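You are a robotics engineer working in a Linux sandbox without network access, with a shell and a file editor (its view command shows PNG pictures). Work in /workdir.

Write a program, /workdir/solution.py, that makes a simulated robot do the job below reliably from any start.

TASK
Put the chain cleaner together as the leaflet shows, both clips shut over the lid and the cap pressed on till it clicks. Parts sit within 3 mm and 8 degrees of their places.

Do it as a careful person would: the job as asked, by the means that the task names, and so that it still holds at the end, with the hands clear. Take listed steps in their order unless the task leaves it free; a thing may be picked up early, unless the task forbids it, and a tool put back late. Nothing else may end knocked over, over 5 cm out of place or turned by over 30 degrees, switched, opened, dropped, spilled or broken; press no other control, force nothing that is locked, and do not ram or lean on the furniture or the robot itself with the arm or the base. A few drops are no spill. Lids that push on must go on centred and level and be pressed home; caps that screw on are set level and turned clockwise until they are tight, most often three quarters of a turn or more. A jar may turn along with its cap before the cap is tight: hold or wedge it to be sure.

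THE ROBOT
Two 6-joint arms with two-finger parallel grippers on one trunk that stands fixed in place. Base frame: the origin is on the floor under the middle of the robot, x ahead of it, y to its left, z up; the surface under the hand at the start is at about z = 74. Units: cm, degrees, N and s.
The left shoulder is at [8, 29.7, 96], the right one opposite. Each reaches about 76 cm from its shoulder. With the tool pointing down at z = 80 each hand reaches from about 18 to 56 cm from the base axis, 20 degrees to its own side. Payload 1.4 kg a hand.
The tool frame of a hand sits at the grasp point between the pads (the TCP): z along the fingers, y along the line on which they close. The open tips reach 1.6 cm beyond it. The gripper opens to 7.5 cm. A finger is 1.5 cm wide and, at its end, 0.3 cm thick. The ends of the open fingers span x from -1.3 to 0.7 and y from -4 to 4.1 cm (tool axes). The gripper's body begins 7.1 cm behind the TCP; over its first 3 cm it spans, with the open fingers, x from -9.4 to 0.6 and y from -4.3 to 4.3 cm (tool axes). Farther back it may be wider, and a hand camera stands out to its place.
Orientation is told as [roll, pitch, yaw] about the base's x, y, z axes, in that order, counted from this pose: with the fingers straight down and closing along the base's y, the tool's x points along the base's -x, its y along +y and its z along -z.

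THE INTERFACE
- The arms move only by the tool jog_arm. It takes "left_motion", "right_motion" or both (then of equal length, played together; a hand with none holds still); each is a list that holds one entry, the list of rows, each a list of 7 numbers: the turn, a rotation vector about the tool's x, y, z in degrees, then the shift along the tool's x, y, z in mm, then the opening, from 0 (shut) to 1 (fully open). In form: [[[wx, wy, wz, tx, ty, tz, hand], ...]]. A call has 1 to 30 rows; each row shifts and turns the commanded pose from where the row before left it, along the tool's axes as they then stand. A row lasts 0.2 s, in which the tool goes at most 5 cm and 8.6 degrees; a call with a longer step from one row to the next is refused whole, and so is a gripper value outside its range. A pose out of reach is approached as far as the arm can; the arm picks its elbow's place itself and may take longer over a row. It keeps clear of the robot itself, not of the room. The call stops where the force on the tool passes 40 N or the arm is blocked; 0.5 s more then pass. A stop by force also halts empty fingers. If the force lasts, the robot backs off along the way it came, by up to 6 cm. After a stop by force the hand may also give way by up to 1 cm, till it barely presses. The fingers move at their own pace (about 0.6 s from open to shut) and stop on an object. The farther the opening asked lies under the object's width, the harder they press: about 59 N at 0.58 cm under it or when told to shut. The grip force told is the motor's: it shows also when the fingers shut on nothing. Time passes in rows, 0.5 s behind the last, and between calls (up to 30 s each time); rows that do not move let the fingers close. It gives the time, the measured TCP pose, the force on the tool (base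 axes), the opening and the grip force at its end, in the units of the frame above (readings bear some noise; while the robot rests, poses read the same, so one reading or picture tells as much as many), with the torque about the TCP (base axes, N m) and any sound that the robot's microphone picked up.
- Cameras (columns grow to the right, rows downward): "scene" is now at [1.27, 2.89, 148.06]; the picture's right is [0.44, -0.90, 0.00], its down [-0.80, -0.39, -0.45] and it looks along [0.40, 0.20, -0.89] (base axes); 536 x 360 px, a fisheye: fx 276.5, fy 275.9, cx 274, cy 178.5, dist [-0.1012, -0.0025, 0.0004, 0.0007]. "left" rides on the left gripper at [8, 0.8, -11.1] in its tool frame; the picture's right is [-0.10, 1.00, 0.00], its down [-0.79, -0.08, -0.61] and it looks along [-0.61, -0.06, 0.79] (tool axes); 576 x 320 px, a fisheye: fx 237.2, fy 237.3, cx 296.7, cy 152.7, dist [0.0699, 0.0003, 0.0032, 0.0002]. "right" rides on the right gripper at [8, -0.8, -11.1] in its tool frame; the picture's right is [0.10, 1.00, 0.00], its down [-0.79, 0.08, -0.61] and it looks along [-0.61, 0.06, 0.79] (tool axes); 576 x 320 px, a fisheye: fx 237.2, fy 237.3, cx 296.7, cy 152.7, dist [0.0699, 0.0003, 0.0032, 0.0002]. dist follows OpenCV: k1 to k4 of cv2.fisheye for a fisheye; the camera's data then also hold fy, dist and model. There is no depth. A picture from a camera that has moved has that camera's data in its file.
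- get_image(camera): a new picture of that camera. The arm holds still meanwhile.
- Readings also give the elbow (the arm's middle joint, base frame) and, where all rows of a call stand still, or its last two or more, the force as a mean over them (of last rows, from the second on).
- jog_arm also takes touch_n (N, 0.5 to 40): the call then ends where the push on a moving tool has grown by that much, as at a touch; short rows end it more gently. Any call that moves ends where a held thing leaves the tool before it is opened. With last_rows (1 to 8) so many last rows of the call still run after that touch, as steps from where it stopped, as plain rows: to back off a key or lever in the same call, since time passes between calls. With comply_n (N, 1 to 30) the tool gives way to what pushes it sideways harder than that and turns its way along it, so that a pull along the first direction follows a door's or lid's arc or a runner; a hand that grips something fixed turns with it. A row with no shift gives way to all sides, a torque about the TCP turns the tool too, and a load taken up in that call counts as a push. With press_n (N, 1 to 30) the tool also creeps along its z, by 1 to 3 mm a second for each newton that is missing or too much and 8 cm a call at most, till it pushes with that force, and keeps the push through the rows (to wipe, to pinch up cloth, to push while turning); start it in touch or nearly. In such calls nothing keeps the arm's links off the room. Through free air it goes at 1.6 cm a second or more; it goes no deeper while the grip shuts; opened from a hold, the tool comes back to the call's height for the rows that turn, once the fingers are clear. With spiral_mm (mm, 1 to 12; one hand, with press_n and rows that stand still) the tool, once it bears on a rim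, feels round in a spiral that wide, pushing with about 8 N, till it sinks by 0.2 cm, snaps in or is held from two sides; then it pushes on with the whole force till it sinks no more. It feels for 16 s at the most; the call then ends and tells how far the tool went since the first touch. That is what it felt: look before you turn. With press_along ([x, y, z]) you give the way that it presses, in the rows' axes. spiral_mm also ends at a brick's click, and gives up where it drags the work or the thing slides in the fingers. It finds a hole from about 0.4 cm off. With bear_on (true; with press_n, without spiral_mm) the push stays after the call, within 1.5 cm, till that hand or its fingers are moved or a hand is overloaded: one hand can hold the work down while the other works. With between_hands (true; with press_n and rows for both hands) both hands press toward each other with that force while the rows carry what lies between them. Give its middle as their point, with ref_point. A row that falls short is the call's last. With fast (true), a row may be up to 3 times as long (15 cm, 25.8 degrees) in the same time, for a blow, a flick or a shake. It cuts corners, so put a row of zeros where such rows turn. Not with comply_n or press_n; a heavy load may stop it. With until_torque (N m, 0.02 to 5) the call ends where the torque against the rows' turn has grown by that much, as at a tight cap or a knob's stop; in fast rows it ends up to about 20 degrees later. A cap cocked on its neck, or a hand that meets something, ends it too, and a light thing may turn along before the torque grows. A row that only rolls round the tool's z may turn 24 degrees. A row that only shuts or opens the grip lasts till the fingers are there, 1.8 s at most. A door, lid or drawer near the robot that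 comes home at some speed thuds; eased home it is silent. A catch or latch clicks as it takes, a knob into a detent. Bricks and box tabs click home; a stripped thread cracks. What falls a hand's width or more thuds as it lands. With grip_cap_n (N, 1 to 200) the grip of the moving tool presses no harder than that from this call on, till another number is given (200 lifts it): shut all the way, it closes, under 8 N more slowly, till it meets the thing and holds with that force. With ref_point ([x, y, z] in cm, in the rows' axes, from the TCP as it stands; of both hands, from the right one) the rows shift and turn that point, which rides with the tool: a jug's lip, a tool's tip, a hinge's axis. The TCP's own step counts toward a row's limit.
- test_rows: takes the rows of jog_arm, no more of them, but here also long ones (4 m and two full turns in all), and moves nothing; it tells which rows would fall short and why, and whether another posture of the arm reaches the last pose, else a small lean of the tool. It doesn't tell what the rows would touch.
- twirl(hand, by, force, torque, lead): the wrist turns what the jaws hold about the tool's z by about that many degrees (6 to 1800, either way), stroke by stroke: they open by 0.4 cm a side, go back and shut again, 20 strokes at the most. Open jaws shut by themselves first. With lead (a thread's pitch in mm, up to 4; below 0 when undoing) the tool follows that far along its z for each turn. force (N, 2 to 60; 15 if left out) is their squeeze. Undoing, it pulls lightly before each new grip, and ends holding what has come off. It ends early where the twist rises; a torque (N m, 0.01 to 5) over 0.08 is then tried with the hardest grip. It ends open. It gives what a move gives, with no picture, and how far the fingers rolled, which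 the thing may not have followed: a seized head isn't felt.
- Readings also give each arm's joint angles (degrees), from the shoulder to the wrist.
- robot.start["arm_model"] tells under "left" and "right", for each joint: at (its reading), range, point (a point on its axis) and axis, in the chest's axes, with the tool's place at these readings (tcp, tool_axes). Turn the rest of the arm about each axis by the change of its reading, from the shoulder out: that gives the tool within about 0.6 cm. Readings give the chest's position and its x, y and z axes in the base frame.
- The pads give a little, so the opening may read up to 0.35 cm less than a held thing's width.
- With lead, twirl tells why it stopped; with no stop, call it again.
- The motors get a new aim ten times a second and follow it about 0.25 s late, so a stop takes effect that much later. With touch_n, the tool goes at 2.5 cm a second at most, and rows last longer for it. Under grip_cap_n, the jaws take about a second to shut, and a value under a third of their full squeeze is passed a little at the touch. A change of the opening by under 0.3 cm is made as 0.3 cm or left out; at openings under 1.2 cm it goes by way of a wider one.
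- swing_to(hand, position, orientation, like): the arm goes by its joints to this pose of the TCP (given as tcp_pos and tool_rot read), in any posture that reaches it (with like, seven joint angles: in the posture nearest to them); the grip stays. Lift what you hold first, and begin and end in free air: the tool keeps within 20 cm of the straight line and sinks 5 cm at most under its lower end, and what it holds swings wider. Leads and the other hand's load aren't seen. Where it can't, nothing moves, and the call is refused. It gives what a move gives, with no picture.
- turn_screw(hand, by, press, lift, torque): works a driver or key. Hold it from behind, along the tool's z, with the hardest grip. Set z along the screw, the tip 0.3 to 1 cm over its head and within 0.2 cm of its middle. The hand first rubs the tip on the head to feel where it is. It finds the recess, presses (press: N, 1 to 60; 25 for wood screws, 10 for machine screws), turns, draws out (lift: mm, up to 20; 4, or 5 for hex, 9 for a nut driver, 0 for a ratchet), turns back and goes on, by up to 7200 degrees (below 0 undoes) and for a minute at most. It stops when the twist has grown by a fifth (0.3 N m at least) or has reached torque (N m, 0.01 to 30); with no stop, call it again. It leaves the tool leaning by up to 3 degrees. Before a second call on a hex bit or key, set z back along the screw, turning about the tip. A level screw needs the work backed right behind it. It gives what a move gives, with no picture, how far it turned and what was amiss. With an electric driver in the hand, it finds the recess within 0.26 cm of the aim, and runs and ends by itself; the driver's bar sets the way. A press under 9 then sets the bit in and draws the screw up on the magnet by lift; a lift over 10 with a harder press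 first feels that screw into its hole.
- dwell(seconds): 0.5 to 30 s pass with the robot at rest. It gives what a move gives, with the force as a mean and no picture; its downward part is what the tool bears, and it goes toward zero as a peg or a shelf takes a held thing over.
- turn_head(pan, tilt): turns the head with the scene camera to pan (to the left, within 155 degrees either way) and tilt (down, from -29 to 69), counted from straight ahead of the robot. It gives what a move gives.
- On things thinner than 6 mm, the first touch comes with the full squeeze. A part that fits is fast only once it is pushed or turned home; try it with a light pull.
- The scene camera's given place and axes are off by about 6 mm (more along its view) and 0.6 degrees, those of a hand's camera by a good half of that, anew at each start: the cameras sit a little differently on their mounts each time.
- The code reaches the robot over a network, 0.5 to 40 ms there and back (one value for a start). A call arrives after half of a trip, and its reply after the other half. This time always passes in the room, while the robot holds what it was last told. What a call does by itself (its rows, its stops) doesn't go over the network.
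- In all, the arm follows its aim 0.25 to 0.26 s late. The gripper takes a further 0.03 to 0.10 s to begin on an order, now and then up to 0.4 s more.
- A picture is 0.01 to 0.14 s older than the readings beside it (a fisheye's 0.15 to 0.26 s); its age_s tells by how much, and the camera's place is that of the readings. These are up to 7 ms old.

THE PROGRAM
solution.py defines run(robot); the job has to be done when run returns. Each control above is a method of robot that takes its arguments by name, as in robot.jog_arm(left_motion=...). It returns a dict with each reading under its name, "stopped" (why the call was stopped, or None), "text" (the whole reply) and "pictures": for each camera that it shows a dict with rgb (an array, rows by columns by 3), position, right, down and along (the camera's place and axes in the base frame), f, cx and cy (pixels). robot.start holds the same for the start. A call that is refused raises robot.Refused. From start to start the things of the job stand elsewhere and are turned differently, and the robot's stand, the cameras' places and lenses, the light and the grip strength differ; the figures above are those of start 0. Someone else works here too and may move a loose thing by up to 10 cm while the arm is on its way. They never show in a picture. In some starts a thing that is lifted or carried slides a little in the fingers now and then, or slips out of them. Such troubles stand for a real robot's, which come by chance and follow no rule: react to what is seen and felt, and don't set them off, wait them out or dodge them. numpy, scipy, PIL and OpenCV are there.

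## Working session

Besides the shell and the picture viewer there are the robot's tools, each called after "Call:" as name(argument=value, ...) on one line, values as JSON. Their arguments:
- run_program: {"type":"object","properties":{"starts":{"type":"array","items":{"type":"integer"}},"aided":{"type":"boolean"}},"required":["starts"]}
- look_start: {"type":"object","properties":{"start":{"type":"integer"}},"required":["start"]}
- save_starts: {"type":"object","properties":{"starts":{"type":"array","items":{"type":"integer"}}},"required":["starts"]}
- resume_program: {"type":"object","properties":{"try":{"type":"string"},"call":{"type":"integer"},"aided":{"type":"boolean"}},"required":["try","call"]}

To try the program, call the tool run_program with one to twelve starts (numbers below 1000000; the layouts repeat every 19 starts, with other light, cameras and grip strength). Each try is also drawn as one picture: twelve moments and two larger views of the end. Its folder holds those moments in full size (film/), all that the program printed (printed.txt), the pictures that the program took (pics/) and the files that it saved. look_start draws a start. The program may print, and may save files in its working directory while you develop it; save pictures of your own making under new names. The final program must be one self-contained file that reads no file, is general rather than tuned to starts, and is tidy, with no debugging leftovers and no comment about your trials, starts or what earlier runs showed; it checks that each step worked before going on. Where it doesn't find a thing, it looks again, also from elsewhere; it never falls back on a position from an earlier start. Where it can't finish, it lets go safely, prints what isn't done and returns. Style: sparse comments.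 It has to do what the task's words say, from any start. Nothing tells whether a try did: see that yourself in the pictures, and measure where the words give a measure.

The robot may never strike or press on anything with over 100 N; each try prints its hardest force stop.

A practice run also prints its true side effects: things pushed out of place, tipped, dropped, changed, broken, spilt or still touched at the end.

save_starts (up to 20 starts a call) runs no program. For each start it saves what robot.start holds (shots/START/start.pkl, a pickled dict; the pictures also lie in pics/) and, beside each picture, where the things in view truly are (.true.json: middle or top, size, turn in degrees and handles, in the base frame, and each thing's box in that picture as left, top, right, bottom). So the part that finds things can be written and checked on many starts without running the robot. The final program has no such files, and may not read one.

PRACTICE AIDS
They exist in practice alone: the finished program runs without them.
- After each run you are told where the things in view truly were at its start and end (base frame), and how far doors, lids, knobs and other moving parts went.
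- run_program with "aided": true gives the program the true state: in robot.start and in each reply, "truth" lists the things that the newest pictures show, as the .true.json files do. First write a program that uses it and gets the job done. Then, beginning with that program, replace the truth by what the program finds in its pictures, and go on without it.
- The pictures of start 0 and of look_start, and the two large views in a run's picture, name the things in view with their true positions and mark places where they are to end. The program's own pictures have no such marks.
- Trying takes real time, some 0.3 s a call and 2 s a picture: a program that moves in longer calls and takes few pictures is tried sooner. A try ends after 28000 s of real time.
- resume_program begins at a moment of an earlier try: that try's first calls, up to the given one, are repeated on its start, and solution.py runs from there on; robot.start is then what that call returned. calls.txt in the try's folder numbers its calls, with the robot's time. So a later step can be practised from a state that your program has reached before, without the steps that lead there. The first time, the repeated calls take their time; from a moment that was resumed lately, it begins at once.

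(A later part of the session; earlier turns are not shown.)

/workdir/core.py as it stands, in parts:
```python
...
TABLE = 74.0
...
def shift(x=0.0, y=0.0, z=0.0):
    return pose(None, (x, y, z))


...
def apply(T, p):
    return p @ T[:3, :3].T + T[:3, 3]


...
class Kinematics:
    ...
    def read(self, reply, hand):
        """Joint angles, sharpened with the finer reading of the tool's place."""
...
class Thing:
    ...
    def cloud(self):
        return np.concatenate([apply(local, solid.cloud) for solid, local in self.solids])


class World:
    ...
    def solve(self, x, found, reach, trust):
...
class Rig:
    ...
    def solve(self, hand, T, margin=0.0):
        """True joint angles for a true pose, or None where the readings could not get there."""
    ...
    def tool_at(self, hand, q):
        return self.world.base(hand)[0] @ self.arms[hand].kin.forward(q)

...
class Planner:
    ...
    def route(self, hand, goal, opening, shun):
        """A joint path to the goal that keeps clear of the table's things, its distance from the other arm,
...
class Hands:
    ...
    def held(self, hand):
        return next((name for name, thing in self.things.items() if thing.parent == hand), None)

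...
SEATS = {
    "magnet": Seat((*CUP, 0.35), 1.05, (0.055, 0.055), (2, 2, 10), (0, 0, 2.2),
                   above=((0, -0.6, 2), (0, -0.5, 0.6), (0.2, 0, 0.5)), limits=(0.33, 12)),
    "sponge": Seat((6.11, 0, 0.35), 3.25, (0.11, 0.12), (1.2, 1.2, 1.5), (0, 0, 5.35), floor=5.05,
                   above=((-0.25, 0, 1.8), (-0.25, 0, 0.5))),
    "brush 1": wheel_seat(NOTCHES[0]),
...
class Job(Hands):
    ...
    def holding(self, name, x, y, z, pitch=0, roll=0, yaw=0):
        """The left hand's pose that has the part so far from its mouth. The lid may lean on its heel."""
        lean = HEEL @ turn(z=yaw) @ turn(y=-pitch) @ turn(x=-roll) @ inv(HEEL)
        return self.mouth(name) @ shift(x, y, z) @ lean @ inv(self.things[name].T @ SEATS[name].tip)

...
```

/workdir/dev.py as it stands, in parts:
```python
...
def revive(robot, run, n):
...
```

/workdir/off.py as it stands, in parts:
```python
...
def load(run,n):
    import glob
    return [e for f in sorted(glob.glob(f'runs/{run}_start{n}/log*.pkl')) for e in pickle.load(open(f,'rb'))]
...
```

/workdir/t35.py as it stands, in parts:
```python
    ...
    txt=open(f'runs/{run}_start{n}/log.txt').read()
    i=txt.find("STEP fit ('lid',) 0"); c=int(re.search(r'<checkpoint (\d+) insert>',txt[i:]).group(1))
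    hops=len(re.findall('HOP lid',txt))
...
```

```bash
cd /workdir && sed -n 1,135p src/g_world.py && cat src/h_rig.py
```

```text
# ---------------------------------------------------------------- what is where

KINDS = {"tub": "tub", "magnet": "magnet", "sponge": "sponge", "brush 1": "brush", "paddle": "paddle",
         "brush 2": "brush", "handle": "handle", "lid": "lid", "cap": "cap"}
REST = {"brush": 1.65, "paddle": 1.65}
FALLEN = {"sponge": [shift(z=0.94) @ turn(y=90) @ shift(z=-2.69), shift(z=1.76) @ turn(x=90) @ shift(z=-2.69)],
          "brush": [shift(z=1.77) @ turn(x=46), shift(z=1.77) @ turn(x=-46)]}
FALLEN["paddle"] = FALLEN["brush"]
PERIOD = {"tub": 360, "handle": 360, "magnet": 0, "cap": 0}
PLAY = np.array([0.12, 0.1, 0.1, 0.2, 0.15, 0.15])


def spread(x, y, z, roll, pitch, yaw):
    return np.r_[x, y, z, np.radians([roll, pitch, yaw])]


def clip_pose(side, angle):
    return shift(HINGE[0], side * HINGE[1], HINGE[2]) @ turn(z=90 - 90 * side) @ turn(x=-angle)


class Thing:
    def __init__(self, name, kind):
        self.name, self.kind, self.parent, self.T, self.last = name, kind, None, None, None
        self.pads = self.width = None
        self.rests = [shift(z=REST.get(kind, 0.0))]
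        self.shape(MODELS[kind])

    def shape(self, solids):
        self.solids = [(solid, np.eye(4)) for solid in solids]

    def on_table(self, x, y, yaw):
        return shift(x, y, TABLE) @ turn(z=yaw) @ self.rests[0]

    def cloud(self):
        return np.concatenate([apply(local, solid.cloud) for solid, local in self.solids])


class World:
    """Kalman filter over the errors of arms and cameras and the poses of the things."""

    def __init__(self, arms):
        self.arms, self.things = arms, {name: Thing(name, kind) for name, kind in KINDS.items()}
        self.mounts, self.wood, self.latest, self.clips, self.calibrated = {}, {}, {}, {}, set()
        lens = np.array([0.004, 0.002, 0.6, 0.6])
        blocks = {("mount", "scene"): spread(0.6, 0.6, 0.9, 0.6, 0.6, 0.6), ("lens", "scene"): lens}
        for hand in HANDS:
            blocks["arm", hand] = np.r_[[2.0] * 6, 0.1, 0.15, 0.5, 0.08, 0.03, 0.03, 0.06, 0.06, 0.05]
            blocks["play", hand], blocks["lens", hand] = PLAY, lens
            blocks["base", hand] = spread(0.3, 0.3, 0.3, 0.4, 0.6, 0.2)
            blocks["mount", hand] = spread(0.35, 0.35, 0.5, 0.4, 0.4, 0.4)
        blocks.update({name: np.zeros(6) for name in self.things})
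        ends = np.cumsum([len(b) for b in blocks.values()])
        self.slot = {key: slice(end - len(b), end) for (key, b), end in zip(blocks.items(), ends)}
        self.P = np.diag(np.concatenate(list(blocks.values())) ** 2)
        self.x = np.zeros(len(self.P))
        for hand in HANDS:
            self.x[self.slot["arm", hand]][9:] = (-0.35, -0.05, -0.03, -0.15, -0.17, -0.1)
        self.set_clips({1: 80, -1: 80})

    def set_clips(self, angles):
        self.clips.update(angles)
        self.things["tub"].solids[1:] = [(MODELS["clip"][0], clip_pose(s, a)) for s, a in self.clips.items()]

    def factors(self, hand, q, lag):
        return np.c_[np.eye(6), np.diag(self.arms[hand].kin.gravity(q))[:, 1:4], np.diag(lag.clip(-2.5, 2.5))]

    def joint_error(self, hand, q, lag, x=None):
        x = self.x if x is None else x
        return self.factors(hand, q, lag) @ x[self.slot["arm", hand]] + x[self.slot["play", hand]]

    def base(self, hand, x=None):
        foot = shift(*self.arms[hand].kin.foot, 92)
        return foot @ twist((self.x if x is None else x)[self.slot["base", hand]]) @ inv(foot), foot

    def frame(self, name, x=None):
        """Pose of a hand or a thing, and how the state moves it."""
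        x = self.x if x is None else x
        if name is None:
            return np.eye(4), np.zeros((6, len(x)))
        if name in self.things:
            thing = self.things[name]
            T, J = self.frame(thing.parent, x)
            T = T @ thing.T @ twist(x[self.slot[name]])
            J[:, self.slot[name]] = adjoint(T)
            return T, J
        arm = self.arms[name]
        A = self.factors(name, arm.q, arm.aim - arm.q)
        q = arm.q + A @ x[self.slot["arm", name]] + x[self.slot["play", name]]
        base, foot = self.base(name, x)
        J = np.zeros((6, len(x)))
        J[:, self.slot["play", name]] = arm.kin.jacobian(q, np.zeros(3))
        J[:, self.slot["arm", name]] = J[:, self.slot["play", name]] @ A
        J[:, self.slot["base", name]] = adjoint(foot)
        return base @ arm.kin.forward(q), J

    def pose(self, name):
        return self.frame(name)[0]

    def known(self, name):
        return name not in self.things or self.things[name].T is not None and self.known(self.things[name].parent)

    def root(self, name):
        """The hand or the loose thing that a thing rides with."""
        while name in self.things and self.things[name].parent is not None:
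            name = self.things[name].parent
        return name

    def assembly(self, name):
        """The solids of a thing and of all that is fitted to it, with their poses in its frame."""
        fitted = [(child, thing) for child, thing in self.things.items() if thing.parent == name]
        return self.things[name].solids + [(solid, thing.T @ T) for child, thing in fitted for solid, T in self.assembly(child)]

    def camera(self, picture, x=None):
        x = self.x if x is None else x
        name = picture.camera
        T, J = self.frame(None if name == "scene" else name, x)
        T = T @ (picture.given if name == "scene" else self.mounts[name]) @ twist(x[self.slot["mount", name]])
        J[:, self.slot["mount", name]] = adjoint(T)
        picture.lens = x[self.slot["lens", name]]
        return T, J

    def picture(self, camera, data):
        picture = Picture(data, self.wood.get(camera))
        picture.camera, self.latest[camera] = camera, picture
        if picture.wood is not None:
            self.wood.setdefault(camera, picture.wood)
        if camera in HANDS and camera not in self.mounts:
            self.mounts[camera] = inv(self.arms[camera].kin.forward(self.arms[camera].q)) @ picture.given
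        if camera in HANDS and camera not in self.calibrated and self.arms[camera].width > 3:
            self.calibrate(picture)
        return picture

    def fade(self, key, keep, sigma):


# ---------------------------------------------------------------- moving and looking

PARK = np.array([-45, -5, 100, 85, 90, 0.0])
OPEN = 7.5
# How far each joint trails its command, moving down (row 0) and up (row 1) in angle.
LAG = np.array([[-0.45, -1.9, -1.0, -1.3, -1.0, -0.8], [0.45, 1.4, 0.9, 1.0, 1.0, 0.8]])
STIFFNESS = np.array([80, 80, 80, 10, 10, 10.0])  # N m / rad


class Stopped(Failed):
    """A move ended early."""


class Arm:
    def __init__(self, start, hand):
        self.kin = Kinematics(start, hand)
        self.q = self.kin.read(start, hand)
        self.aim, self.width, self.opening = self.q.copy(), start[hand + "_gripper_width"], OPEN
        self.lag, self.adrift = LAG.copy(), False


def between(A, B, step=1.0, angle=4.0):
    r, d = rotvec(A[:3, :3].T @ B[:3, :3]), B[:3, 3] - A[:3, 3]
    n = int(max(np.linalg.norm(d) / step, np.degrees(np.linalg.norm(r)) / angle)) + 1
    return [pose(A[:3, :3] @ rot(r * t), A[:3, 3] + d * t) for t in np.arange(1, n + 1) / n]


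def rows_through(poses, opening):
    steps = [inv(a) @ b for a, b in zip(poses, poses[1:])]
    return [[*map(float, np.r_[np.degrees(rotvec(s[:3, :3])), 10 * s[:3, 3]]), opening / OPEN] for s in steps]


class Rig:
    def __init__(self, robot):
        self.robot = robot
        self.arms = {hand: Arm(robot.start, hand) for hand in HANDS}
        self.world = World(self.arms)
        self.reply, self.still, self.heard = robot.start, True, ""
        for camera, data in robot.start["pictures"].items():
            self.world.picture(camera, data)

    def note(self, reply):
        self.reply = reply
        self.heard += " ".join(line for line in reply["text"].split("\n") if line.startswith("heard"))
        for hand, arm in self.arms.items():
            q = arm.kin.read(reply, hand)
            self.world.arm_moved(hand, np.maximum(np.abs(q - arm.q) - 0.06, 0), 0)
            arm.q, arm.width = q, reply[hand + "_gripper_width"]

    def reset_command(self, hand):
        """After a stop the arm's command is unknown. A swing to where it stands makes it known again."""
        arm, q = self.arms[hand], self.arms[hand].q
        position, orientation, like = (list(self.reply[hand + key]) for key in ("_tcp_pos", "_tool_rot", "_joint angles"))
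        try:
            self.note(self.robot.swing_to(hand=hand, position=position, orientation=orientation, like=like))
            arm.aim, arm.adrift = q, False
        except self.robot.Refused:
            arm.adrift = True

    def send(self, hand, aims, opening=None, pause=0, **options):
        """Plays joint commands as rows of tool steps."""
        arm = self.arms[hand]
        if arm.adrift:
            self.reset_command(hand)
        arm.opening = arm.opening if opening is None else float(np.clip(opening, 0, OPEN))
        aims = np.clip([arm.aim] + list(aims), arm.kin.low + 0.3, arm.kin.high - 0.3)
        poses = [arm.kin.forward(arm.aim)]
        for aim in aims[1:]:
            poses += between(poses[-1], arm.kin.forward(aim), 4.5, 8)
        rows = rows_through(poses + poses[-1:] * pause, arm.opening)
        self.world.arm_moved(hand, 0, np.abs(np.diff(aims, axis=0)).sum(0))
        before, arm.aim, self.still = arm.aim, aims[-1], pause >= 2
        for i in range(0, len(rows), 30):
            try:
                self.note(self.robot.jog_arm(**{hand + "_motion": [rows[i:i + 30]]}, **options))
            except self.robot.Refused as reason:
                arm.aim, arm.adrift = (before, arm.adrift) if i == 0 else (arm.q.copy(), True)
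                raise Stopped(f"a move of the {hand} arm was refused: {reason}")
            if self.reply["stopped"] or "out of reach" in self.reply["text"]:
                arm.aim, arm.adrift, self.still = arm.q.copy(), True, False
                raise Stopped(f"the {hand} arm stopped: {self.reply['stopped'] or 'out of reach'}")

    def joints(self, hand):
        """True joint angles as far as they are known."""
        arm = self.arms[hand]
        return arm.q + self.world.joint_error(hand, arm.q, arm.aim - arm.q)

    def solve(self, hand, T, margin=0.0):
        """True joint angles for a true pose, or None where the readings could not get there."""
        kin = self.arms[hand].kin
        q = kin.inverse(inv(self.world.base(hand)[0]) @ T, -6)
        if q is None:
            return None
        read = q - self.world.joint_error(hand, q, np.zeros(6))
        free = (read > kin.low + 1.5 + margin) & (read < kin.high - 1.5 - margin)
        return q if free.all() and 23 + 2 * margin < read[2] < 168 - margin and read[0] < 80 - margin else None

    def hindrance(self, hand, path, opening):
        """Asks what would stop the arm along a path: nothing, the other arm or something else."""
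        arm = self.arms[hand]
        path = [path[i] for i in np.unique(np.linspace(0, len(path) - 1, 29).round().astype(int))]
        aims = [arm.aim] + [q - self.world.joint_error(hand, q, np.zeros(6)) + (0.5, 0, 1.5, 0, 0, 0) for q in path]
        try:
            reply = self.robot.test_rows(**{hand + "_motion": [rows_through([arm.kin.forward(q) for q in aims], opening)]})
        except self.robot.Refused:
            return "refused"
        return None if "fall short" not in reply["text"] else "arm" if "the other arm" in reply["text"] else "body"

    def follow(self, hand, path, opening=None, free=True, least=0.1, **options):
        """Leads the true joints along a path. Each command runs ahead by the joint's friction, and
        comes back at the end, so that the joint does not creep on."""
        arm = self.arms[hand]
        at, aim, aims = self.joints(hand), arm.aim.copy(), []
        way, moved = np.zeros(6, int), np.zeros(6, bool)

        def command(q, lag):
            return q - self.world.joint_error(hand, q, lag) + lag

        for q in path:
            go = np.abs(q - at) > least
            way, at, moved = np.where(go, q > at, way), np.where(go, q, at), moved | go
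            aim = np.where(go, command(at, arm.lag[way, np.arange(6)]), aim)
            aims.append(aim)
        self.send(hand, aims + [aim] * 3 + [np.where(moved, command(at, arm.lag.mean(0)), aim)], opening, 1, **options)
        self.still = True
        if free:
            arm.lag[way, np.arange(6)] += 0.25 * moved * np.clip(at - self.joints(hand), -0.6, 0.6)
            arm.lag = np.clip(arm.lag, LAG - 0.9, LAG + 0.9)

    def bear_down(self, hand, force, local):
        """Pushes straight down with a point on the tool, by commanding the joints past where they are."""
        arm = self.arms[hand]
        point = apply(arm.kin.forward(arm.q), np.array(local))
        give = np.degrees(arm.kin.jacobian(arm.q, point)[2] * -force * 1.8 / np.pi / STIFFNESS)
        aim = arm.q + give + arm.lag.mean(0) + np.clip(give, -1, 1) * (arm.lag[1] - arm.lag[0]) / 2
        self.send(hand, np.linspace(arm.aim, aim, 5)[1:], pause=4)

    def straight(self, hand, poses, step):
        """Joint angles along straight lines through the poses."""
        poses, goals = poses[:1], poses[1:]
        for goal in goals:
            poses += between(poses[-1], goal, step, 4 * step)
        path = [self.solve(hand, T, -1) for T in poses[1:]]
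        if path[-1] is None:
            raise Failed(f"the {hand} hand cannot reach there")
        return [q for q in path if q is not None]

    def line(self, hand, goals, step=0.8, **options):
        self.follow(hand, self.straight(hand, [self.world.pose(hand)] + goals, step), **options)

    def tool_at(self, hand, q):
        return self.world.base(hand)[0] @ self.arms[hand].kin.forward(q)

    def joint_path(self, hand, goals):
        """Joint angles, a row apart, that ease from goal to goal."""
        kin, path = self.arms[hand].kin, [self.joints(hand)]
        for goal in goals:
            start = path[-1]
            n = int(1.3 * max(len(between(kin.forward(start), kin.forward(goal), 3.0, 7)), np.abs(goal - start).max() / 7)) + 1
            t = np.arange(1, n + 1) / n
            path += list(start + np.outer(t - np.sin(2 * np.pi * t) / (4 * np.pi), goal - start))
        return path[1:]

    def grip(self, hand, opening, force=None):
        options = {} if force is None else {"grip_cap_n": force}
        self.send(hand, [], opening, pause=4 if force is None else 8, **options)

    def turn_head(self, pan, tilt):
        self.note(self.robot.turn_head(pan=pan, tilt=tilt))
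        self.still = False

    def look(self, camera):
        if not self.still:
            self.note(self.robot.dwell(seconds=0.5))
            self.still = True
        return self.world.picture(camera, self.robot.get_image(camera=camera)["pictures"][camera])
```

```bash
cd /workdir && grep -l "has slipped" runs/*/log.txt | while read f; do echo -n "$f: "; grep "has slipped" $f | sort | uniq -c | tr '\n' ' '; echo; done; echo; grep -n "route" runs/037_start*/log.txt | cut -c1-100 | head -40; sed -n 1,30p src/a_base.py; cat src/c_models.py
```

```text
runs/017_start0/log.txt:       1   FAILED the magnet has slipped 
runs/028_start6/log.txt:       1   FAILED the tub has slipped 

runs/037_start20/log.txt:5:      route left -0.3 36 21.1
runs/037_start20/log.txt:52:      route right -7.1 36 3.9
runs/037_start20/log.txt:87:      route right -7.1 35 4.4
runs/037_start20/log.txt:88:      route left -0.0 32 38.2
runs/037_start20/log.txt:107:      route right -5.3 46 4.6
runs/037_start20/log.txt:133:      route right -5.3 46 3.7
runs/037_start20/log.txt:143:      route right -4.6 48 3.9
runs/037_start20/log.txt:163:      route right -4.7 48 4.4
runs/037_start20/log.txt:173:      route right -4.6 46 3.9
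runs/037_start20/log.txt:193:      route right -4.6 46 4.3
runs/037_start20/log.txt:204:      route right -5.2 44 4.6
runs/037_start20/log.txt:234:      route right -5.2 44 4.6
runs/037_start20/log.txt:257:      route right -7.3 39 2.1
runs/037_start20/log.txt:283:      route right -6.4 39 3.4
runs/037_start20/log.txt:303:      route right -5.1 43 5.1
runs/037_start20/log.txt:334:      route right -5.0 43 4.6
runs/037_start20/log.txt:373:      route right -4.6 46 4.0
runs/037_start20/log.txt:395:      route right -4.6 46 20.7
runs/037_start23/log.txt:18:      route left -50 17 48.9
runs/037_start24/log.txt:97:      route right -0.3 37 2.7
runs/037_start24/log.txt:123:      route right -0.5 37 2.5
runs/037_start27/log.txt:16:      route right -50 32 21.3
runs/037_start28/log.txt:21:      route left -0.2 33 35.3
runs/037_start28/log.txt:58:      route left -0.1 29 39.8
runs/037_start29/log.txt:60:      route left -0.2 52 37.7
runs/037_start29/log.txt:125:      route right -3.4 45 2.6
runs/037_start29/log.txt:126:      route right -3.3 45 48.0
runs/037_start29/log.txt:128:      route right -3.0 52 44.9
runs/037_start29/log.txt:133:      route right -0.3 33 45.1
runs/037_start29/log.txt:135:      route right -0.4 37 45.1
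runs/037_start29/log.txt:138:      route right -4.2 30 40.6
runs/037_start29/log.txt:156:      route right -4.7 26 -2.4
runs/037_start29/log.txt:157:      route right -4.2 26 47.8
runs/037_start29/log.txt:161:      route right -0.0 27 45.2
runs/037_start29/log.txt:178:      route left -0.3 10 0.2
runs/037_start29/log.txt:179:      route right -2.6 47 17.9
runs/037_start29/log.txt:200:      route right -1.4 31 3.8
runs/037_start29/log.txt:204:      route right -1.2 28 4.3
runs/037_start29/log.txt:219:      route right -1.9 42 2.9
runs/037_start29/log.txt:242:      route right -1.9 42 2.9
"""Assembles the chain cleaner.

Models of the parts are fitted to edges in the pictures. One Kalman filter holds the
places of the parts together with the errors of the arms and cameras. The left hand
does the work; the right one watches from the side and fetches what lies on its side.
Lengths are in cm, angles in degrees unless a name says otherwise.
"""
from itertools import islice

import cv2
import numpy as np
from scipy import ndimage, special
from scipy.spatial import ConvexHull
from scipy.spatial.transform import Rotation

TABLE = 74.0
HANDS = ("left", "right")
DOWN = np.diag([-1.0, 1.0, -1.0])


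class Failed(Exception):
    """A step did not work."""


class Moved(Failed):
    """A thing is no longer where it was."""


def unit(v):
    return v / (np.linalg.norm(v, axis=-1, keepdims=True) + 1e-12)


# The tub's x points to the sponge's end; the cup and the handle's slot are on its -y wall.
RIM = 4.8
NOTCHES = (-5.0, -1.1, 2.8)
CUP = (5.5, -3.27)
SLOT = -4.2
HINGE = (0.8, 2.7, 3.4)


def tub_model():
    pieces = [box(-7.5, 7.5, -2.2, 2.2, 0, 0.3), box(4.68, 5.02, -2.1, 2.1, 0, 3.6)] + tube(0.87, 1.16, 1.38, (*CUP, 0))
    xs = [-7.5] + [x + s * 0.37 for x in NOTCHES for s in (-1, 1)] + [7.5]
    for s in (-1, 1):
        pieces += [box(-7.5, 7.5, s * 1.9, s * 2.2, 0, 3.8), box(s * 7.2, s * 7.5, -2.2, 2.2, 0, 3.71),
                   box(SLOT + s * 0.95, SLOT + s * 1.25, -2.98, -2.1, 0, 2.52),
                   box(SLOT + s * 0.5, SLOT + s * 1.25, -2.98, -2.7, 0, 2.52)]
        pieces += [box(xs[i], xs[i + 1], s * 1.9, s * 2.2, 3.7, RIM) for i in (0, 2, 4, 6)]
        for k in (-1, 1):
            pieces += [box(s * 7.2, s * 7.5, k * 0.74, k * 2.2, 3.6, RIM),
                       box(HINGE[0] + s * 1.17, HINGE[0] + s * 1.44, k * 2.1, k * 2.82, 3.15, 3.6)]
    return [Solid("blue", pieces)]


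def finger_model(side):
    def plate(*outline):
        return np.array([[x, side * y, z] for x, z in outline
                         for y in (np.interp(z, (-5.5, 1.6), (0.34, -0.03)), np.interp(z, (-5.5, -1, 1.6), (2.62, 0.79, 0.33)))])

    pieces = [plate((0.55, 1.6), (-0.53, 1.6), (-3.09, -1), (0.575, -1)), plate((0.575, -1), (-3.09, -1), (-9.4, -5.5), (0.62, -5.5)),
              plate((-5, -2), (-9.6, -3.8), (-9.6, -5.5), (-5, -5.5)), box(-9.6, 0.6, side * 0.34, side * 2.62, -7, -5.5)]
    return [Solid("grey", pieces, keep=lambda p: (p[:, 2] > -5.2) & (p[:, 0] > -3.7))]


def drum(radius, half):
    return lathe([(radius, -half), (radius, half)], axis=1, n=24 if radius > 1 else 16)


def sponge_model(x=0.94, y=1.76):
    return [Solid("yellow", [box(-x, x, -y, y, 0.03, 5.34)])]


AXLE = [drum(0.44, 1.85), drum(0.29, 2.17)]
MODELS = {
    "tub": tub_model(),
    "clip": [Solid("orange", [box(-1.17, 1.17, -0.17, 0.12, -0.16, 2.26), box(-1.17, 1.17, -0.49, 0.6, 2.0, 2.26)],
                   keep=lambda p: np.abs(p[:, 0]) < 1.15)],
    "brush": [Solid("black", [drum(1.64, 0.88)]), Solid("pale", AXLE + [drum(0.75, 0.98)])],
    "paddle": [Solid("yellow", AXLE + [drum(1.64, 0.89)])],
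    "blades": [Solid("yellow", AXLE + [drum(0.72, 0.95)] + [apply(turn(y=a), box(-1.66, 1.66, -0.9, 0.9, -0.11, 0.11))
                                                           for a in range(0, 180, 36)])],
    "sponge": sponge_model(),
    "magnet": [Solid("steel", [lathe([(0.79, 2.05), (0.72, 2.19)])]), Solid("mirror", [lathe([(0.78, 0.02), (0.78, 2.05)])])],
    "cap": [Solid("orange", [lathe([(1.06, 0), (1.06, 1.15), (1.0, 1.26)])])],
    "handle": [Solid("gloss", [lathe([(0.79, -4.45), (1.11, -3.86), (1.0, 3.27), (0.76, 3.56)], (0, 0, 1.1), 1),
                               box(-0.43, 0.43, 3.3, 4.2, 0.13, 2.16), box(-0.85, 0.85, 4.13, 4.46, 0.13, 2.26)])],
    "lid": [Solid("clear", [box(-7.8, 7.8, s * 0.7, s * 2.48, 0, 1.08) for s in (-1, 1)] + [box(-7.5, 7.5, -2.19, 2.19, 0.9, 2.81)]),
            Solid("blue", [lathe([(0.65, 2.8), (0.65, 3.66)])])],
    "finger+": finger_model(1),
    "finger-": finger_model(-1),
    "palm": [Solid(None, [box(-9.6, 0.9, -4.5, 4.5, -9, -6), lathe([(3.2, -9), (3.2, -24)], (-4.4, 0, 0), n=10)])],
}
```

```bash
cd /workdir && cat dev.py t42.py ed.py; ls runs/037_start37 | head -30
```

```text
import pickle as _pk, time as _time, traceback as _tb
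LOG = []
_f = None
def say(*a):
    global _f
    if _f is None: _f = open('log.txt', 'w')
    np.set_printoptions(precision=1, suppress=True, linewidth=200)
    print(*a, file=_f); _f.flush()
def _snap(w):
    return dict(x=w.x.copy(), P=w.P.astype(np.float32), arms={h: (a.q.copy(), a.aim.copy(), a.width) for h, a in w.arms.items()},
                things={n: (t.parent, None if t.T is None else t.T.copy()) for n, t in w.things.items()}, clips=dict(w.clips), wood=dict(w.wood), mounts=dict(w.mounts))
class Spy:
    def __init__(s, r): s.r = r; s.start = r.start; s.Refused = r.Refused; s.n = 0; s.truth = r.start.get('truth'); s.rig = None
    def __getattr__(s, k):
        def call(**kw):
            rep = getattr(s.r, k)(**kw); s.n += 1
            if k == 'get_image':
                s.truth = rep.get('truth'); s.last = len(LOG)
                LOG.append(('pic', kw['camera'], rep['pictures'][kw['camera']], _snap(s.rig.world), s.truth, s.n))
            elif k != 'test_rows':
                extra = [l for l in rep['text'].split('\n') if not l.startswith(('left_', 'right_', 'time', 'chest', 'head')) and 'joints allow' not in l]
                if rep['stopped'] or any(extra): say('   [%d] %s' % (s.n, k), rep['stopped'], ' | '.join(extra)[:300])
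                LOG.append(('go', k, {a: b for a, b in rep.items() if a not in ('pictures', 'truth', 'text')}, {h: a.aim.copy() for h, a in s.rig.arms.items()}, s.n))
            return rep
        return call
_TR = {'cleaner tub': 'tub', 'round magnet': 'magnet', 'sponge': 'sponge', 'brush': 'brush', 'paddle': 'paddle', 'cleaner lid': 'lid', 'black handle': 'handle', 'filler': 'cap'}
VERBOSE = False
def true_things(lay):
    out = {}; b = 0
    for t in lay or []:
        for k, v in _TR.items():
            if k in t['name']:
                if v == 'brush': b += 1; v = f'brush {b}'
                out[v] = (np.array(t['centre']), t['yaw'], t.get('tilt', 0))
    return out
_MID = {'tub': (0, -1.1, 2.4), 'magnet': (0, 0, 1.1), 'sponge': (0, 0, 2.7), 'handle': (0, 0, 1.15), 'lid': (0, 0, 1.85), 'cap': (0, 0, .65)}
def report(job, hand, share):
    w = job.world; spy = job.rig.robot; tr = true_things(spy.truth); s = f'      [{spy.n}] {hand[0]}'; E = {}
    LOG[spy.last] = LOG[spy.last][:6] + (_snap(w),)
    for n, v in share.items():
        if n in HANDS or v is None: continue
        s += f' {n} {v:.2f}'; kind = KINDS[n]; T = w.pose(n); c = apply(T, np.array(_MID.get(kind, (0, 0, 0.))))
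        cand = [t for k, t in tr.items() if KINDS[k] == kind]
        if cand:
            t = min(cand, key=lambda t: np.linalg.norm(t[0] - c)); p = PERIOD.get(kind, 180); E[n] = (c - t[0], wrap(yaw_of(T) - t[1], p) if p else 0, t)
    keys = list(E)
    if len(keys) >= 2 and keys[1] == 'tub' and w.things[keys[0]].parent:
        R = w.pose('tub')[:3, :3].T; t, u = E[keys[0]][2], E['tub'][2]
        s += f' rel.err {10 * R @ (E[keys[0]][0] - E["tub"][0])} {E[keys[0]][1] - E["tub"][1]:.1f}'
        place = SEATS[keys[0]].place if keys[0] != 'cap' else SEATS['lid'].place @ SEATS['cap'].place
        s += f' true {10 * (turn(z=-u[1])[:3, :3] @ (t[0] - u[0]) + _MID["tub"] - apply(place, np.array(_MID.get(KINDS[keys[0]], (0, 0, 0.)))))} y{wrap(t[1] - u[1], 180):.0f} t{t[2]}' + (f' TUBTILT {u[2]}' if u[2] else '')
    elif keys: s += f' err {10 * E[keys[0]][0]} {E[keys[0]][1]:.1f}'
    say(s)
def save():
    chunk, k, n = [], 0, 0
    for e in LOG + [None]:
        if e is None or n == 45:
            _pk.dump(chunk, open(f'log{k:02d}.pkl', 'wb')); chunk, k, n = [], k + 1, 0
        if e: chunk.append(e); n += e[0] == 'pic'

def begin(robot):
    spy = Spy(robot); job = Job(spy); spy.rig = job.rig
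    return job
CHECK = {}
def _plain(o, skip): return {k: v for k, v in vars(o).items() if k not in skip}
def checkpoint(job, label=''):
    spy = job.rig.robot
    if not hasattr(spy, 'n'): return
    CHECK[spy.n] = _pk.dumps(dict(world=_plain(job.world, ('arms', 'things', 'slot', 'found', 'latest')), things={n: _plain(t, ('solids',)) for n, t in job.things.items()},
        arms={h: _plain(a, ()) | {'kin': vars(a.kin)} for h, a in job.rig.arms.items()}, finder=_plain(job.finder, ('world',)),
        job=_plain(job, ('rig', 'world', 'things', 'finder', 'planner', 'picture')), still=job.rig.still))
    say(f'  <checkpoint {spy.n} {label}>'); _pk.dump(CHECK, open('check.pkl', 'wb'))
def revive(robot, run, n):
    c = _pk.loads(_pk.load(open(f'/workdir/runs/{run}/check.pkl', 'rb'))[n])
    if 'arm_model' not in robot.start:
        class R: pass
        first = _pk.load(open('/workdir/shots/0/start.pkl', 'rb')); real = robot; robot = R(); robot.start = first; robot.Refused = getattr(real, 'Refused', None)
    else: real = robot
    spy = Spy(robot); job = Job(spy); spy.rig = job.rig; spy.r = real; spy.n = n
    vars(job.world).update(c['world']); job.world.set_clips({}); vars(job.finder).update(c['finder']); vars(job).update(c['job']); job.rig.still = c['still']
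    for k, v in c['things'].items():
        t = job.things[k]; vars(t).update(v)
        if t.parent in HANDS and t.width is None: t.width = c['arms'][t.parent]['width'] + .1

    for h, v in c['arms'].items():
        a = job.rig.arms[h]; vars(a.kin).update(v.pop('kin')); vars(a).update(v)
    return job
from off import *
exec(open('dev.py').read().replace("def say(*a):","def say_(*a):"))
say=core.say=lambda *a:None
C=pickle.load(open('runs/035_start1/check.pkl','rb')); print(list(C))
class FR:
    start=pickle.load(open('shots/1/start.pkl','rb')); Refused=Exception
    def test_rows(s,**k): return {'text':''}
job=revive(FR(),'035_start1',list(C)[-1]); w=job.world; pl=job.planner; rig=job.rig
S=w.pose('sponge'); print(S[:3,3],yaw_of(S)); kin=rig.arms['left'].kin; print(kin.low,kin.high,np.abs(kin.links),kin.foot,kin.shoulder)
def sub(p,*pairs):
    p='/workdir/src/'+p if '/' not in p else p; s=open(p).read()
    for a,b in zip(pairs[::2],pairs[1::2]):
        assert s.count(a)==1,(p,a,s.count(a)); s=s.replace(a,b)
    open(p,'w').write(s)
calls.txt
check.pkl
film
film.png
log.txt
log00.pkl
log01.pkl
log02.pkl
log03.pkl
log04.pkl
log05.pkl
log06.pkl
log07.pkl
log08.pkl
log09.pkl
log10.pkl
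pics
printed.txt
solution.py
```

```bash
cd /workdir && grep -n "STEP\|FAILED\|checkpoint\|route\|move\|heard" runs/037_start37/log.txt | grep -v "stops so far" | cut -c1-150 | tail -50; echo ----; sed -n 1,200p runs/037_start28/log.txt | grep -v "stops so far" | grep -n "magnet\|FAILED\|DOWN\|PRESS\|STEP" | cut -c1-170 | head -90
```

```text
439:      route right -50 50 40.4
462:  FAILED the lid was not found
463:  <checkpoint 968 failed>
464:STEP fit ('lid',) 4
465:  <checkpoint 971 >
466:      route right -50 20 42.5
475:      route left -0.6 53 -3.4
476:      route right -50 42 32.9
481:  move lid left 2.4 [36.5 48.5] -120
486:  FAILED the lid is not where it was
487:  <checkpoint 1037 failed>
488:STEP fit ('lid',) 5
489:  <checkpoint 1040 >
521:  FAILED the lid is out of reach
522:  <checkpoint 1131 failed>
523:STEP fit ('lid',) 6
524:  <checkpoint 1135 >
525:      route left -0.2 49 1.1
526:      route right -50 20 9.3
537:      route left -0.7 52 -3.9
538:      route right -50 40 39.7
547:      route left -1.1 51 -8
548:      route right -50 38 30.2
566:      route right -50 21 43.9
575:      route right -50 48 39.1
582:      route left -1.1 11 -8
583:      route right -50 28 12.6
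599:  FAILED the lid was not found
600:  <checkpoint 1376 failed>
601:STEP fit ('lid',) 7
602:  <checkpoint 1379 >
603:      route right -50 20 43.3
624:      route right -1.1 4 -8
634:      route right -0.0 8 2.8
640:  FAILED the lid was not found
641:  <checkpoint 1487 failed>
642:STEP fit ('lid',) 8
643:  <checkpoint 1491 >
644:      route right -50 21 38.6
651:      route left -0.2 20 1.2
652:      route right -50 51 16.7
661:      route left -0.0 25 2.8
662:      route right -50 50 3.7
675:      route left -0.0 43 2.9
676:      route right -50 22 4.4
680:  FAILED the lid was not found
681:  <checkpoint 1619 failed>
682:STEP withdraw () 0
683:  <checkpoint 1619 >
684:      route right -50 20 44.4
----
3:STEP prepare () 0
6:      identify magnet [57.  -5.2] 0 0.47 1.23 
15:      identify magnet [55.7 -6.2] 0 0.9 1.7 
16:      identify magnet [ 66.1 -23.9] 0 0.49 0.98 
36:      [44] r magnet 0.80 lid 0.94 cap 0.94 err [-10.2  -2.4   0. ] 0.0
40:      [64] r tub 0.91 magnet 0.82 sponge 0.62 brush 1 0.92 lid 0.96 err [-7.   1.6  0.1] -1.4
41:      [67] r magnet 0.93 paddle 0.73 lid 0.95 cap 0.96 err [-9.4 -0.2 -0. ] 0.0
42:      [74] l tub 0.89 magnet 0.91 brush 1 0.95 paddle 0.13 lid 0.93 cap 0.71 err [-6.6  0.5  0.1] -1.2
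45:STEP fit ('magnet',) 0
57:  move magnet right 0.5 [29. -4.] 150
59:      [106] r magnet 0.94 err [-8.4 -1.  -0. ] 0.0
60:      [108] r magnet 0.91 err [-8.4 -0.9 -0. ] 0.0
61:      [110] r magnet 0.93 err [-8.3 -0.8 -0. ] 0.0
62:    took magnet width 1.47 40.3
63:      [112] r magnet 0.78 err [-8.1 -1.  -0. ] 0.0
64:      MOVED magnet 0.43 
65:      [114] r magnet 0.87 err [-7.9 -1.9  1.2] 0.0
66:      [116] r magnet 0.89 err [-11.4   0.6  -0.4] 0.0
68:      [121] r magnet 0.71 tub 0.94 err [-9.8  0.7 -0. ] 0.0
69:      [129] l magnet 0.78 tub 0.83 err [-8.8  1.  -0. ] 0.0
70:      [131] l magnet 0.82 tub 0.85 err [-8.8  1.1 -0. ] 0.0
71:      [133] l magnet 0.83 tub 0.83 err [-8.8  1.3 -0. ] 0.0
72:    took magnet width 1.44 41.8
73:      [138] l magnet 0.87 err [-9.3  1.8 -0. ] 0.0
74:      [140] l magnet 0.87 err [-8.7  2.3 -0.2] 0.0
76:      [143] l magnet 0.83 tub 0.82 rel.err [-0.4 -1.4  0.2] 0.5 true [ 0.2 -6.3 54.5] y-65 t1
78:      [147] l magnet 0.86 tub 0.82 rel.err [-0.4 -1.3  0.4] 0.5 true [ 0.2 -6.3 54.5] y-65 t1
79:      [148] r magnet 0.81 tub 0.91 rel.err [-0.3 -1.1  0.4] 0.3 true [ 0.2 -6.3 54.5] y-65 t1
80:      [150] l magnet 0.79 tub 0.81 rel.err [-0.1 -1.3  0.1] 0.3 true [ 1.1 -5.8 31.5] y-65 t0
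81:      [151] r magnet 0.69 tub 0.88 rel.err [-0.1 -1.4 -0.2] 0.3 true [ 1.1 -5.8 31.5] y-65 t0
82:      [153] l magnet 0.71 tub 0.80 rel.err [ 0.1 -1.3  0.1] 0.3 true [ 1.8  0.6 15.5] y-64 t0
83:      [154] r magnet 0.65 tub 0.93 rel.err [ 0.1 -1.3  0.1] 0.3 true [ 1.8  0.6 15.5] y-64 t0
84:      [158] l magnet 0.64 tub 0.78 rel.err [-0.7 -2.1  0.3] 0.2 true [ 2.7  1.1 13.5] y-66 t0
85:      [159] r magnet 0.67 tub 0.93 rel.err [-0.7 -2.1  0.3] 0.2 true [ 2.7  1.1 13.5] y-66 t0
86:    HOP magnet 0 0 [0. 0. 0.] [-2.   0.7 -1.1] -6.0
90:    DOWN 0 0.46 2.16 [-1.8, 1.8, -0.5]
91:      [164] l magnet 0.77 tub 0.75 rel.err [-0.3 -0.6  0.2] 0.4 true [-0.4  0.4  0.5] y-65 t0
93:    DOWN 1 0.07 1.77 [0.4, -0.5, -0.5]
94:      [168] l magnet 0.71 tub 0.82 rel.err [ 0.  -0.8 -0.5] 0.5 true [-0.4  0.4  0.5] y-65 t0
95:      MOVED magnet 0.48 
96:      [169] r magnet 0.67 tub 0.91 rel.err [-1.6 -2.2 -3.1] 0.5 true [-0.4  0.4  0.5] y-65 t0
97:    SEATED magnet [-2.3 -2.1 -2.5] 4.8
99:      [174] r magnet 0.63 tub 0.90 rel.err [-1.  -3.  -2.8] 0.5 true [-0.4  0.4  0.5] y-65 t0
100:    PRESS 6 [1.3, -0.5, 8.3] [ 2.  -1.7 -4.9] 
101:      [187] l magnet 0.79 tub 0.48 rel.err [-0.9 -2.7 -3. ] 0.5 true [-0.4  0.4  0.5] y-68 t0
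102:      [188] r magnet 0.70 tub 0.91 rel.err [-1.  -2.8 -2.9] 0.5 true [-0.4  0.4  0.5] y-68 t0
103:    SEATED magnet [-1.9 -3.  -2.3] 6.5
104:  FAILED the magnet does not sit right
106:STEP fit ('magnet',) 1
108:      [196] l magnet 0.80 tub 0.49 rel.err [-1.  -2.6 -3. ] 0.3 true [-0.4  0.4  0.5] y-68 t0
109:      [197] r magnet 0.62 tub 0.89 rel.err [-0.9 -3.  -3.9] 0.2 true [-0.4  0.4  0.5] y-68 t0
110:    SEATED magnet [-1.8 -3.7 -3.3] 7.2
111:      [201] l magnet 0.79 tub 0.47 rel.err [-1.  -3.2 -3.9] 0.4 true [-0.4  0.4  0.5] y-68 t0
114:    took magnet width 2.21 44.1
115:  FAILED the magnet is not in the fingers
117:STEP fit ('magnet',) 2
119:      [215] l magnet 0.79 tub 0.51 rel.err [-2.3 -3.2 -4.1] 0.5 true [1.  0.1 0.5] y-68 t0
121:    SEATED magnet [-1.7 -4.  -3.5] 7.9
122:      [218] l magnet 0.79 tub 0.46 rel.err [-2.3 -3.4 -4.1] 0.6 true [1.  0.1 0.5] y-68 t0
125:    took magnet width 2.21 44.3
126:  FAILED the magnet is not in the fingers
128:STEP fit ('magnet',) 3
130:      [229] l magnet 0.79 tub 0.49 rel.err [-1.3 -4.  -3.7] 0.9 true [-0.4  0.4  0.5] y-68 t0
132:    SEATED magnet [-1.9 -4.6 -3. ] 9.4
136:    took magnet width 2.21 44.1
137:  FAILED the magnet is not in the fingers
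139:STEP fit ('magnet',) 4
141:      [244] l magnet 0.79 tub 0.52 rel.err [-1.  -4.  -2.9] 1.0 true [-0.4  0.4  0.5] y-68 t0
143:    SEATED magnet [-1.6 -5.  -2.1] 12.2
147:    took magnet width 2.21 43.7
148:  FAILED the magnet is not in the fingers
150:STEP fit ('magnet',) 5
152:      [258] l magnet 0.79 tub 0.49 rel.err [-0.3 -3.1 -1.6] 0.9 true [-1.3 -0.1  0.5] y-68 t0
154:    SEATED magnet [-1.4 -5.1 -0.7] 14.0
158:    took magnet width 1.44 40.1
160:      [269] l magnet 0.56 err [-7.8 -2.2 -0.6] 0.0
162:      [271] l magnet 0.58 tub 0.77 rel.err [ 0.1 -2.6  0.9] 1.2 true [-0.3 -5.4 54.5] y-67 t15
164:      [275] l magnet 0.56 tub 0.76 rel.err [ 0.1 -2.6 -0.1] 1.2 true [-0.3 -5.4 55.5] y-67 t15
165:      [276] r magnet 0.56 tub 0.90 rel.err [ 0.1 -2.6 -0.5] 1.1 true [-0.3 -5.4 55.5] y-67 t15
166:      [278] l magnet 0.65 tub 0.74 rel.err [ 0. -2. -0.] 1.1 true [-0.6 -6.8 29.5] y-67 t14
167:      [279] r magnet 0.63 tub 0.89 rel.err [ 0.  -1.9  0.1] 1.1 true [-0.6 -6.8 29.5] y-67 t14
168:      [281] l magnet 0.57 tub 0.84 rel.err [ 0.2 -3.1  0. ] 1.0 true [ 1.8  0.6 16.5] y-67 t14
169:      [282] r magnet 0.65 tub 0.90 rel.err [ 0.2 -3.   0.1] 1.0 true [ 1.8  0.6 16.5] y-67 t14
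170:      [285] l magnet 0.71 tub 0.84 rel.err [-0.4 -3.6 -0.6] 1.0 true [ 1.3  1.4 12.5] y-69 t14
171:      MOVED magnet 0.41 
172:      [286] r magnet 0.64 tub 0.90 rel.err [-0.4 -2.8 -3.1] 1.0 true [ 1.3  1.4 12.5] y-69 t14
173:    HOP magnet 0 1 [0. 0. 0.] [ 0.9 -0.5 -1.3] -3.1
174:      [289] l magnet 0.45 tub 0.88 rel.err [-0.5 -3.8 -1.1] 0.9 true [ 0.1 -0.   9.5] y-69 t17
175:      MOVED magnet 0.5 
176:      [290] r magnet 0.77 tub 0.91 rel.err [-0.4 -2.  -1. ] 0.9 true [ 0.1 -0.   9.5] y-69 t17
```

```bash
cd /workdir && export OMP_NUM_THREADS=1 OPENBLAS_NUM_THREADS=1 && cat off.py | head -30 && cat > t50.py <<'EOF'
from off import *
import sys
exec(open('dev.py').read().replace("def say(*a):","def say_(*a):"))
say=core.say=lambda *a:None
import re
for st in sys.argv[2:]:
    run=f'{sys.argv[1]}_start{st}'
    class FR:
        start=pickle.load(open(f'shots/{st}/start.pkl','rb')); Refused=Exception
        def test_rows(s,**k): return {'text':''}
    out=[]
    for n in re.findall(r'<checkpoint (\d+) insert>',open(f'runs/{run}/log.txt').read()):
        job=revive(FR(),run,int(n)); w=job.world; pl=job.planner; rig=job.rig
        name=job.held('left')
        if name is None or w.things['tub'].T is None: continue
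        seat=SEATS[name]
        q=rig.solve('left',shift(z=2.5)@job.holding(name,*seat.above[0]))
        path=pl.route('left',q,None,0.1)[0]
        th=w.things[name]; low=[apply(rig.tool_at('left',p)@th.T,th.cloud())[:,2].min()-TABLE for p in path]
        out.append(f'{name[:3]} {max(low):.0f}/{low[-1]:.0f}/{len(path)}')
    print(st,' '.join(out))
EOF
python3 t50.py 037 20 23 24 27 28 29 33 34 36 37
```

```text
import time,pickle,sys,importlib
from core import *
import core
np.set_printoptions(precision=2,suppress=True,linewidth=190)
class A: pass
def mkworld(n):
    s=pickle.load(open(f'shots/{n%19}/start.pkl','rb')); arms={}
    for h in HANDS:
        a=A(); a.kin=Kinematics(s,h); a.q=a.kin.read(s,h); a.aim=a.q.copy(); a.width=7.5; arms[h]=a
    return World(arms)
def replay(run,n,w):
    for e in pickle.load(open(f'runs/{run}_start{n}/log.pkl','rb')):
        if e[0]=='go':
            a=w.arms[e[1]]; q=a.kin.read(e[3],e[1]); u=a.kin.inverse(e[2])
            if u is None or np.abs(u-q).max()>4: u=q
            w.arm_moved(e[1],np.abs(q-a.q),np.abs(u-a.aim)); a.q,a.aim=q,u; a.width=e[3][e[1]+'_gripper_width']
        elif e[0]=='pic': yield w.picture(e[1],e[2]),e[4]
TR={'cleaner tub':'tub','round magnet':'magnet','sponge':'sponge','brush':'brush','paddle':'paddle','cleaner lid':'lid','black handle':'handle','filler':'cap'}
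def truth(lay):
    out={};b=0
    for t in lay:
        for k,v in TR.items():
            if k in t['name']:
                if v=='brush': b+=1; v=f'brush {b}'
                T=shift(*t['centre'][:2],74+REST.get(KINDS[v],0))@turn(z=t['yaw'])
                out[v]=T@shift(y=1.1) if v=='tub' else T
    return out
LAY=pickle.load(open('lay.pkl','rb'))
def draw(w,pic,names,sc=4,pad=8,gam=0.7,rot180=True):
    cam=w.camera(pic)[0]; B=w.bodies(); im=cv2.resize((255*(pic.rgb[...,::-1]/255.).clip(0,1)**gam).astype(np.uint8),None,fx=sc,fy=sc,interpolation=cv2.INTER_CUBIC); U=[]
20 mag 9/6/16 spo 22/8/28 bru 14/6/22 pad 15/6/20 bru 14/6/16 han 10/7/23 lid 9/9/20 cap 11/11/13
23 mag 9/6/32 spo 12/8/18 bru 8/6/16 pad 14/6/18 bru 14/6/25 han 10/7/32 lid 9/9/13 cap 16/11/18
24 mag 6/6/15 spo 12/8/20 bru 8/6/16 pad 15/6/21 bru 14/6/22 han 11/7/17 lid 9/9/26 cap 11/11/11
27 mag 10/6/21 spo 12/8/25 bru 8/6/24 pad 15/6/25 bru 14/6/22 han 10/7/36 lid 9/9/14 cap 16/11/20
28 mag 9/6/28 mag 6/6/4 mag 9/6/26 spo 8/8/19 bru 8/6/19 pad 14/6/19 bru 15/6/25 han 10/7/36 lid 15/9/20 cap 16/11/18
29 mag 9/6/40 mag 9/6/23 spo 8/8/21 bru 9/6/25 pad 14/6/18 bru 24/6/32 han 10/7/40 lid 9/9/14 cap 16/11/18
33 mag 6/6/6 spo 13/8/17 bru 8/6/17 pad 14/6/14 bru 14/6/18 han 10/7/21 lid 15/9/21 cap 16/11/17
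34 mag 6/6/17 spo 12/8/23 bru 14/6/21 pad 14/6/18 bru 14/6/20 han 10/7/18 lid 9/9/14 cap 11/11/16
36 mag 9/6/40 spo 22/8/28 bru 8/6/20 pad 9/6/18 bru 14/6/31 han 11/7/28 lid 9/9/14 cap 13/11/22
37 mag 9/6/40 spo 12/8/17 bru 15/6/27 pad 14/6/18 bru 14/6/24 han 10/7/23
```

```bash
cd /workdir && grep -v "stops so far" runs/037_start37/log.txt | awk '/STEP fit \(.lid/ {c++} c==1' | cut -c1-200 | head -40; grep -l "left the\|leaves\|slipped" runs/*/log.txt | while read f; do echo "$f: $(grep -h 'left the\|leaves\|slipped' $f | cut -c1-140 | head -3)"; done
```

```text
STEP fit ('lid',) 0
  <checkpoint 425 >
  move lid left 1.2 [44. 41.] 30
      [430] l lid 0.88 err [6.2 0.8 0.5] -0.5
      [432] l lid 0.60 err [6.3 0.7 0.5] -0.5
      [437] l lid 0.69 err [6.  0.8 0.5] -0.5
    took lid width 4.37 17.9
      [442] l lid 0.74 err [ 5.4  1.4 -0.6] -0.3
      [444] l lid 0.78 err [ 6.3  1.7 -0.3] -0.3
   [445] jog_arm stopped in row 15 (left hand): the held thing left the tool; the commanded pose is now the measured one heard: thud | stopped in row 15 (left hand): the held thing left the tool; the 
  FAILED the left arm stopped: stopped in row 15 (left hand): the held thing left the tool; the commanded pose is now the measured one
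  <checkpoint 445 failed>
    LOST lid
runs/017_start0/log.txt:   FAILED the magnet has slipped
runs/027_start3/log.txt:    [535] jog_arm stopped in row 1 (right hand): the held thing left the tool; the commanded pose is now the measured one stopped in row 1 (r
  FAILED the right arm stopped: stopped in row 1 (right hand): the held thing left the tool; the commanded pose is now the measured one
runs/028_start4/log.txt:    [457] jog_arm stopped in row 9 (left hand): the held thing left the tool; the commanded pose is now the measured one stopped in row 9 (le
  FAILED the left arm stopped: stopped in row 9 (left hand): the held thing left the tool; the commanded pose is now the measured one
runs/028_start5/log.txt:    [313] jog_arm stopped in row 2 (left hand): the held thing left the tool; the commanded pose is now the measured one stopped in row 2 (le
  FAILED the left arm stopped: stopped in row 2 (left hand): the held thing left the tool; the commanded pose is now the measured one
   [792] jog_arm stopped in row 1 (left hand): the held thing left the tool; the commanded pose is now the measured one stopped in row 1 (le
runs/028_start6/log.txt:    [84] jog_arm stopped in row 5 (left hand): the held thing left the tool; the commanded pose is now the measured one stopped in row 5 (lef
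  FAILED the left arm stopped: stopped in row 5 (left hand): the held thing left the tool; the commanded pose is now the measured one
  FAILED the tub has slipped
runs/028_start7/log.txt:    [231] jog_arm stopped in row 1 (left hand): the held thing left the tool; the commanded pose is now the measured one stopped in row 1 (le
  FAILED the left arm stopped: stopped in row 1 (left hand): the held thing left the tool; the commanded pose is now the measured one
runs/028_start8/log.txt:    [686] jog_arm stopped in row 3 (left hand): the held thing left the tool; the commanded pose is now the measured one stopped in row 3 (le
  FAILED the left arm stopped: stopped in row 3 (left hand): the held thing left the tool; the commanded pose is now the measured one
runs/033_start5/log.txt:    [48] jog_arm stopped in row 1 (left hand): the held thing left the tool; the commanded pose is now the measured one stopped in row 1 (lef
  FAILED the left arm stopped: stopped in row 1 (left hand): the held thing left the tool; the commanded pose is now the measured one
   [68] jog_arm stopped in row 5 (left hand): the held thing left the tool; the commanded pose is now the measured one stopped in row 5 (lef
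runs/037_start37/log.txt:    [445] jog_arm stopped in row 15 (left hand): the held thing left the tool; the commanded pose is now the measured one heard: thud | stopp
  FAILED the left arm stopped: stopped in row 15 (left hand): the held thing left the tool; the commanded pose is now the measured one
```

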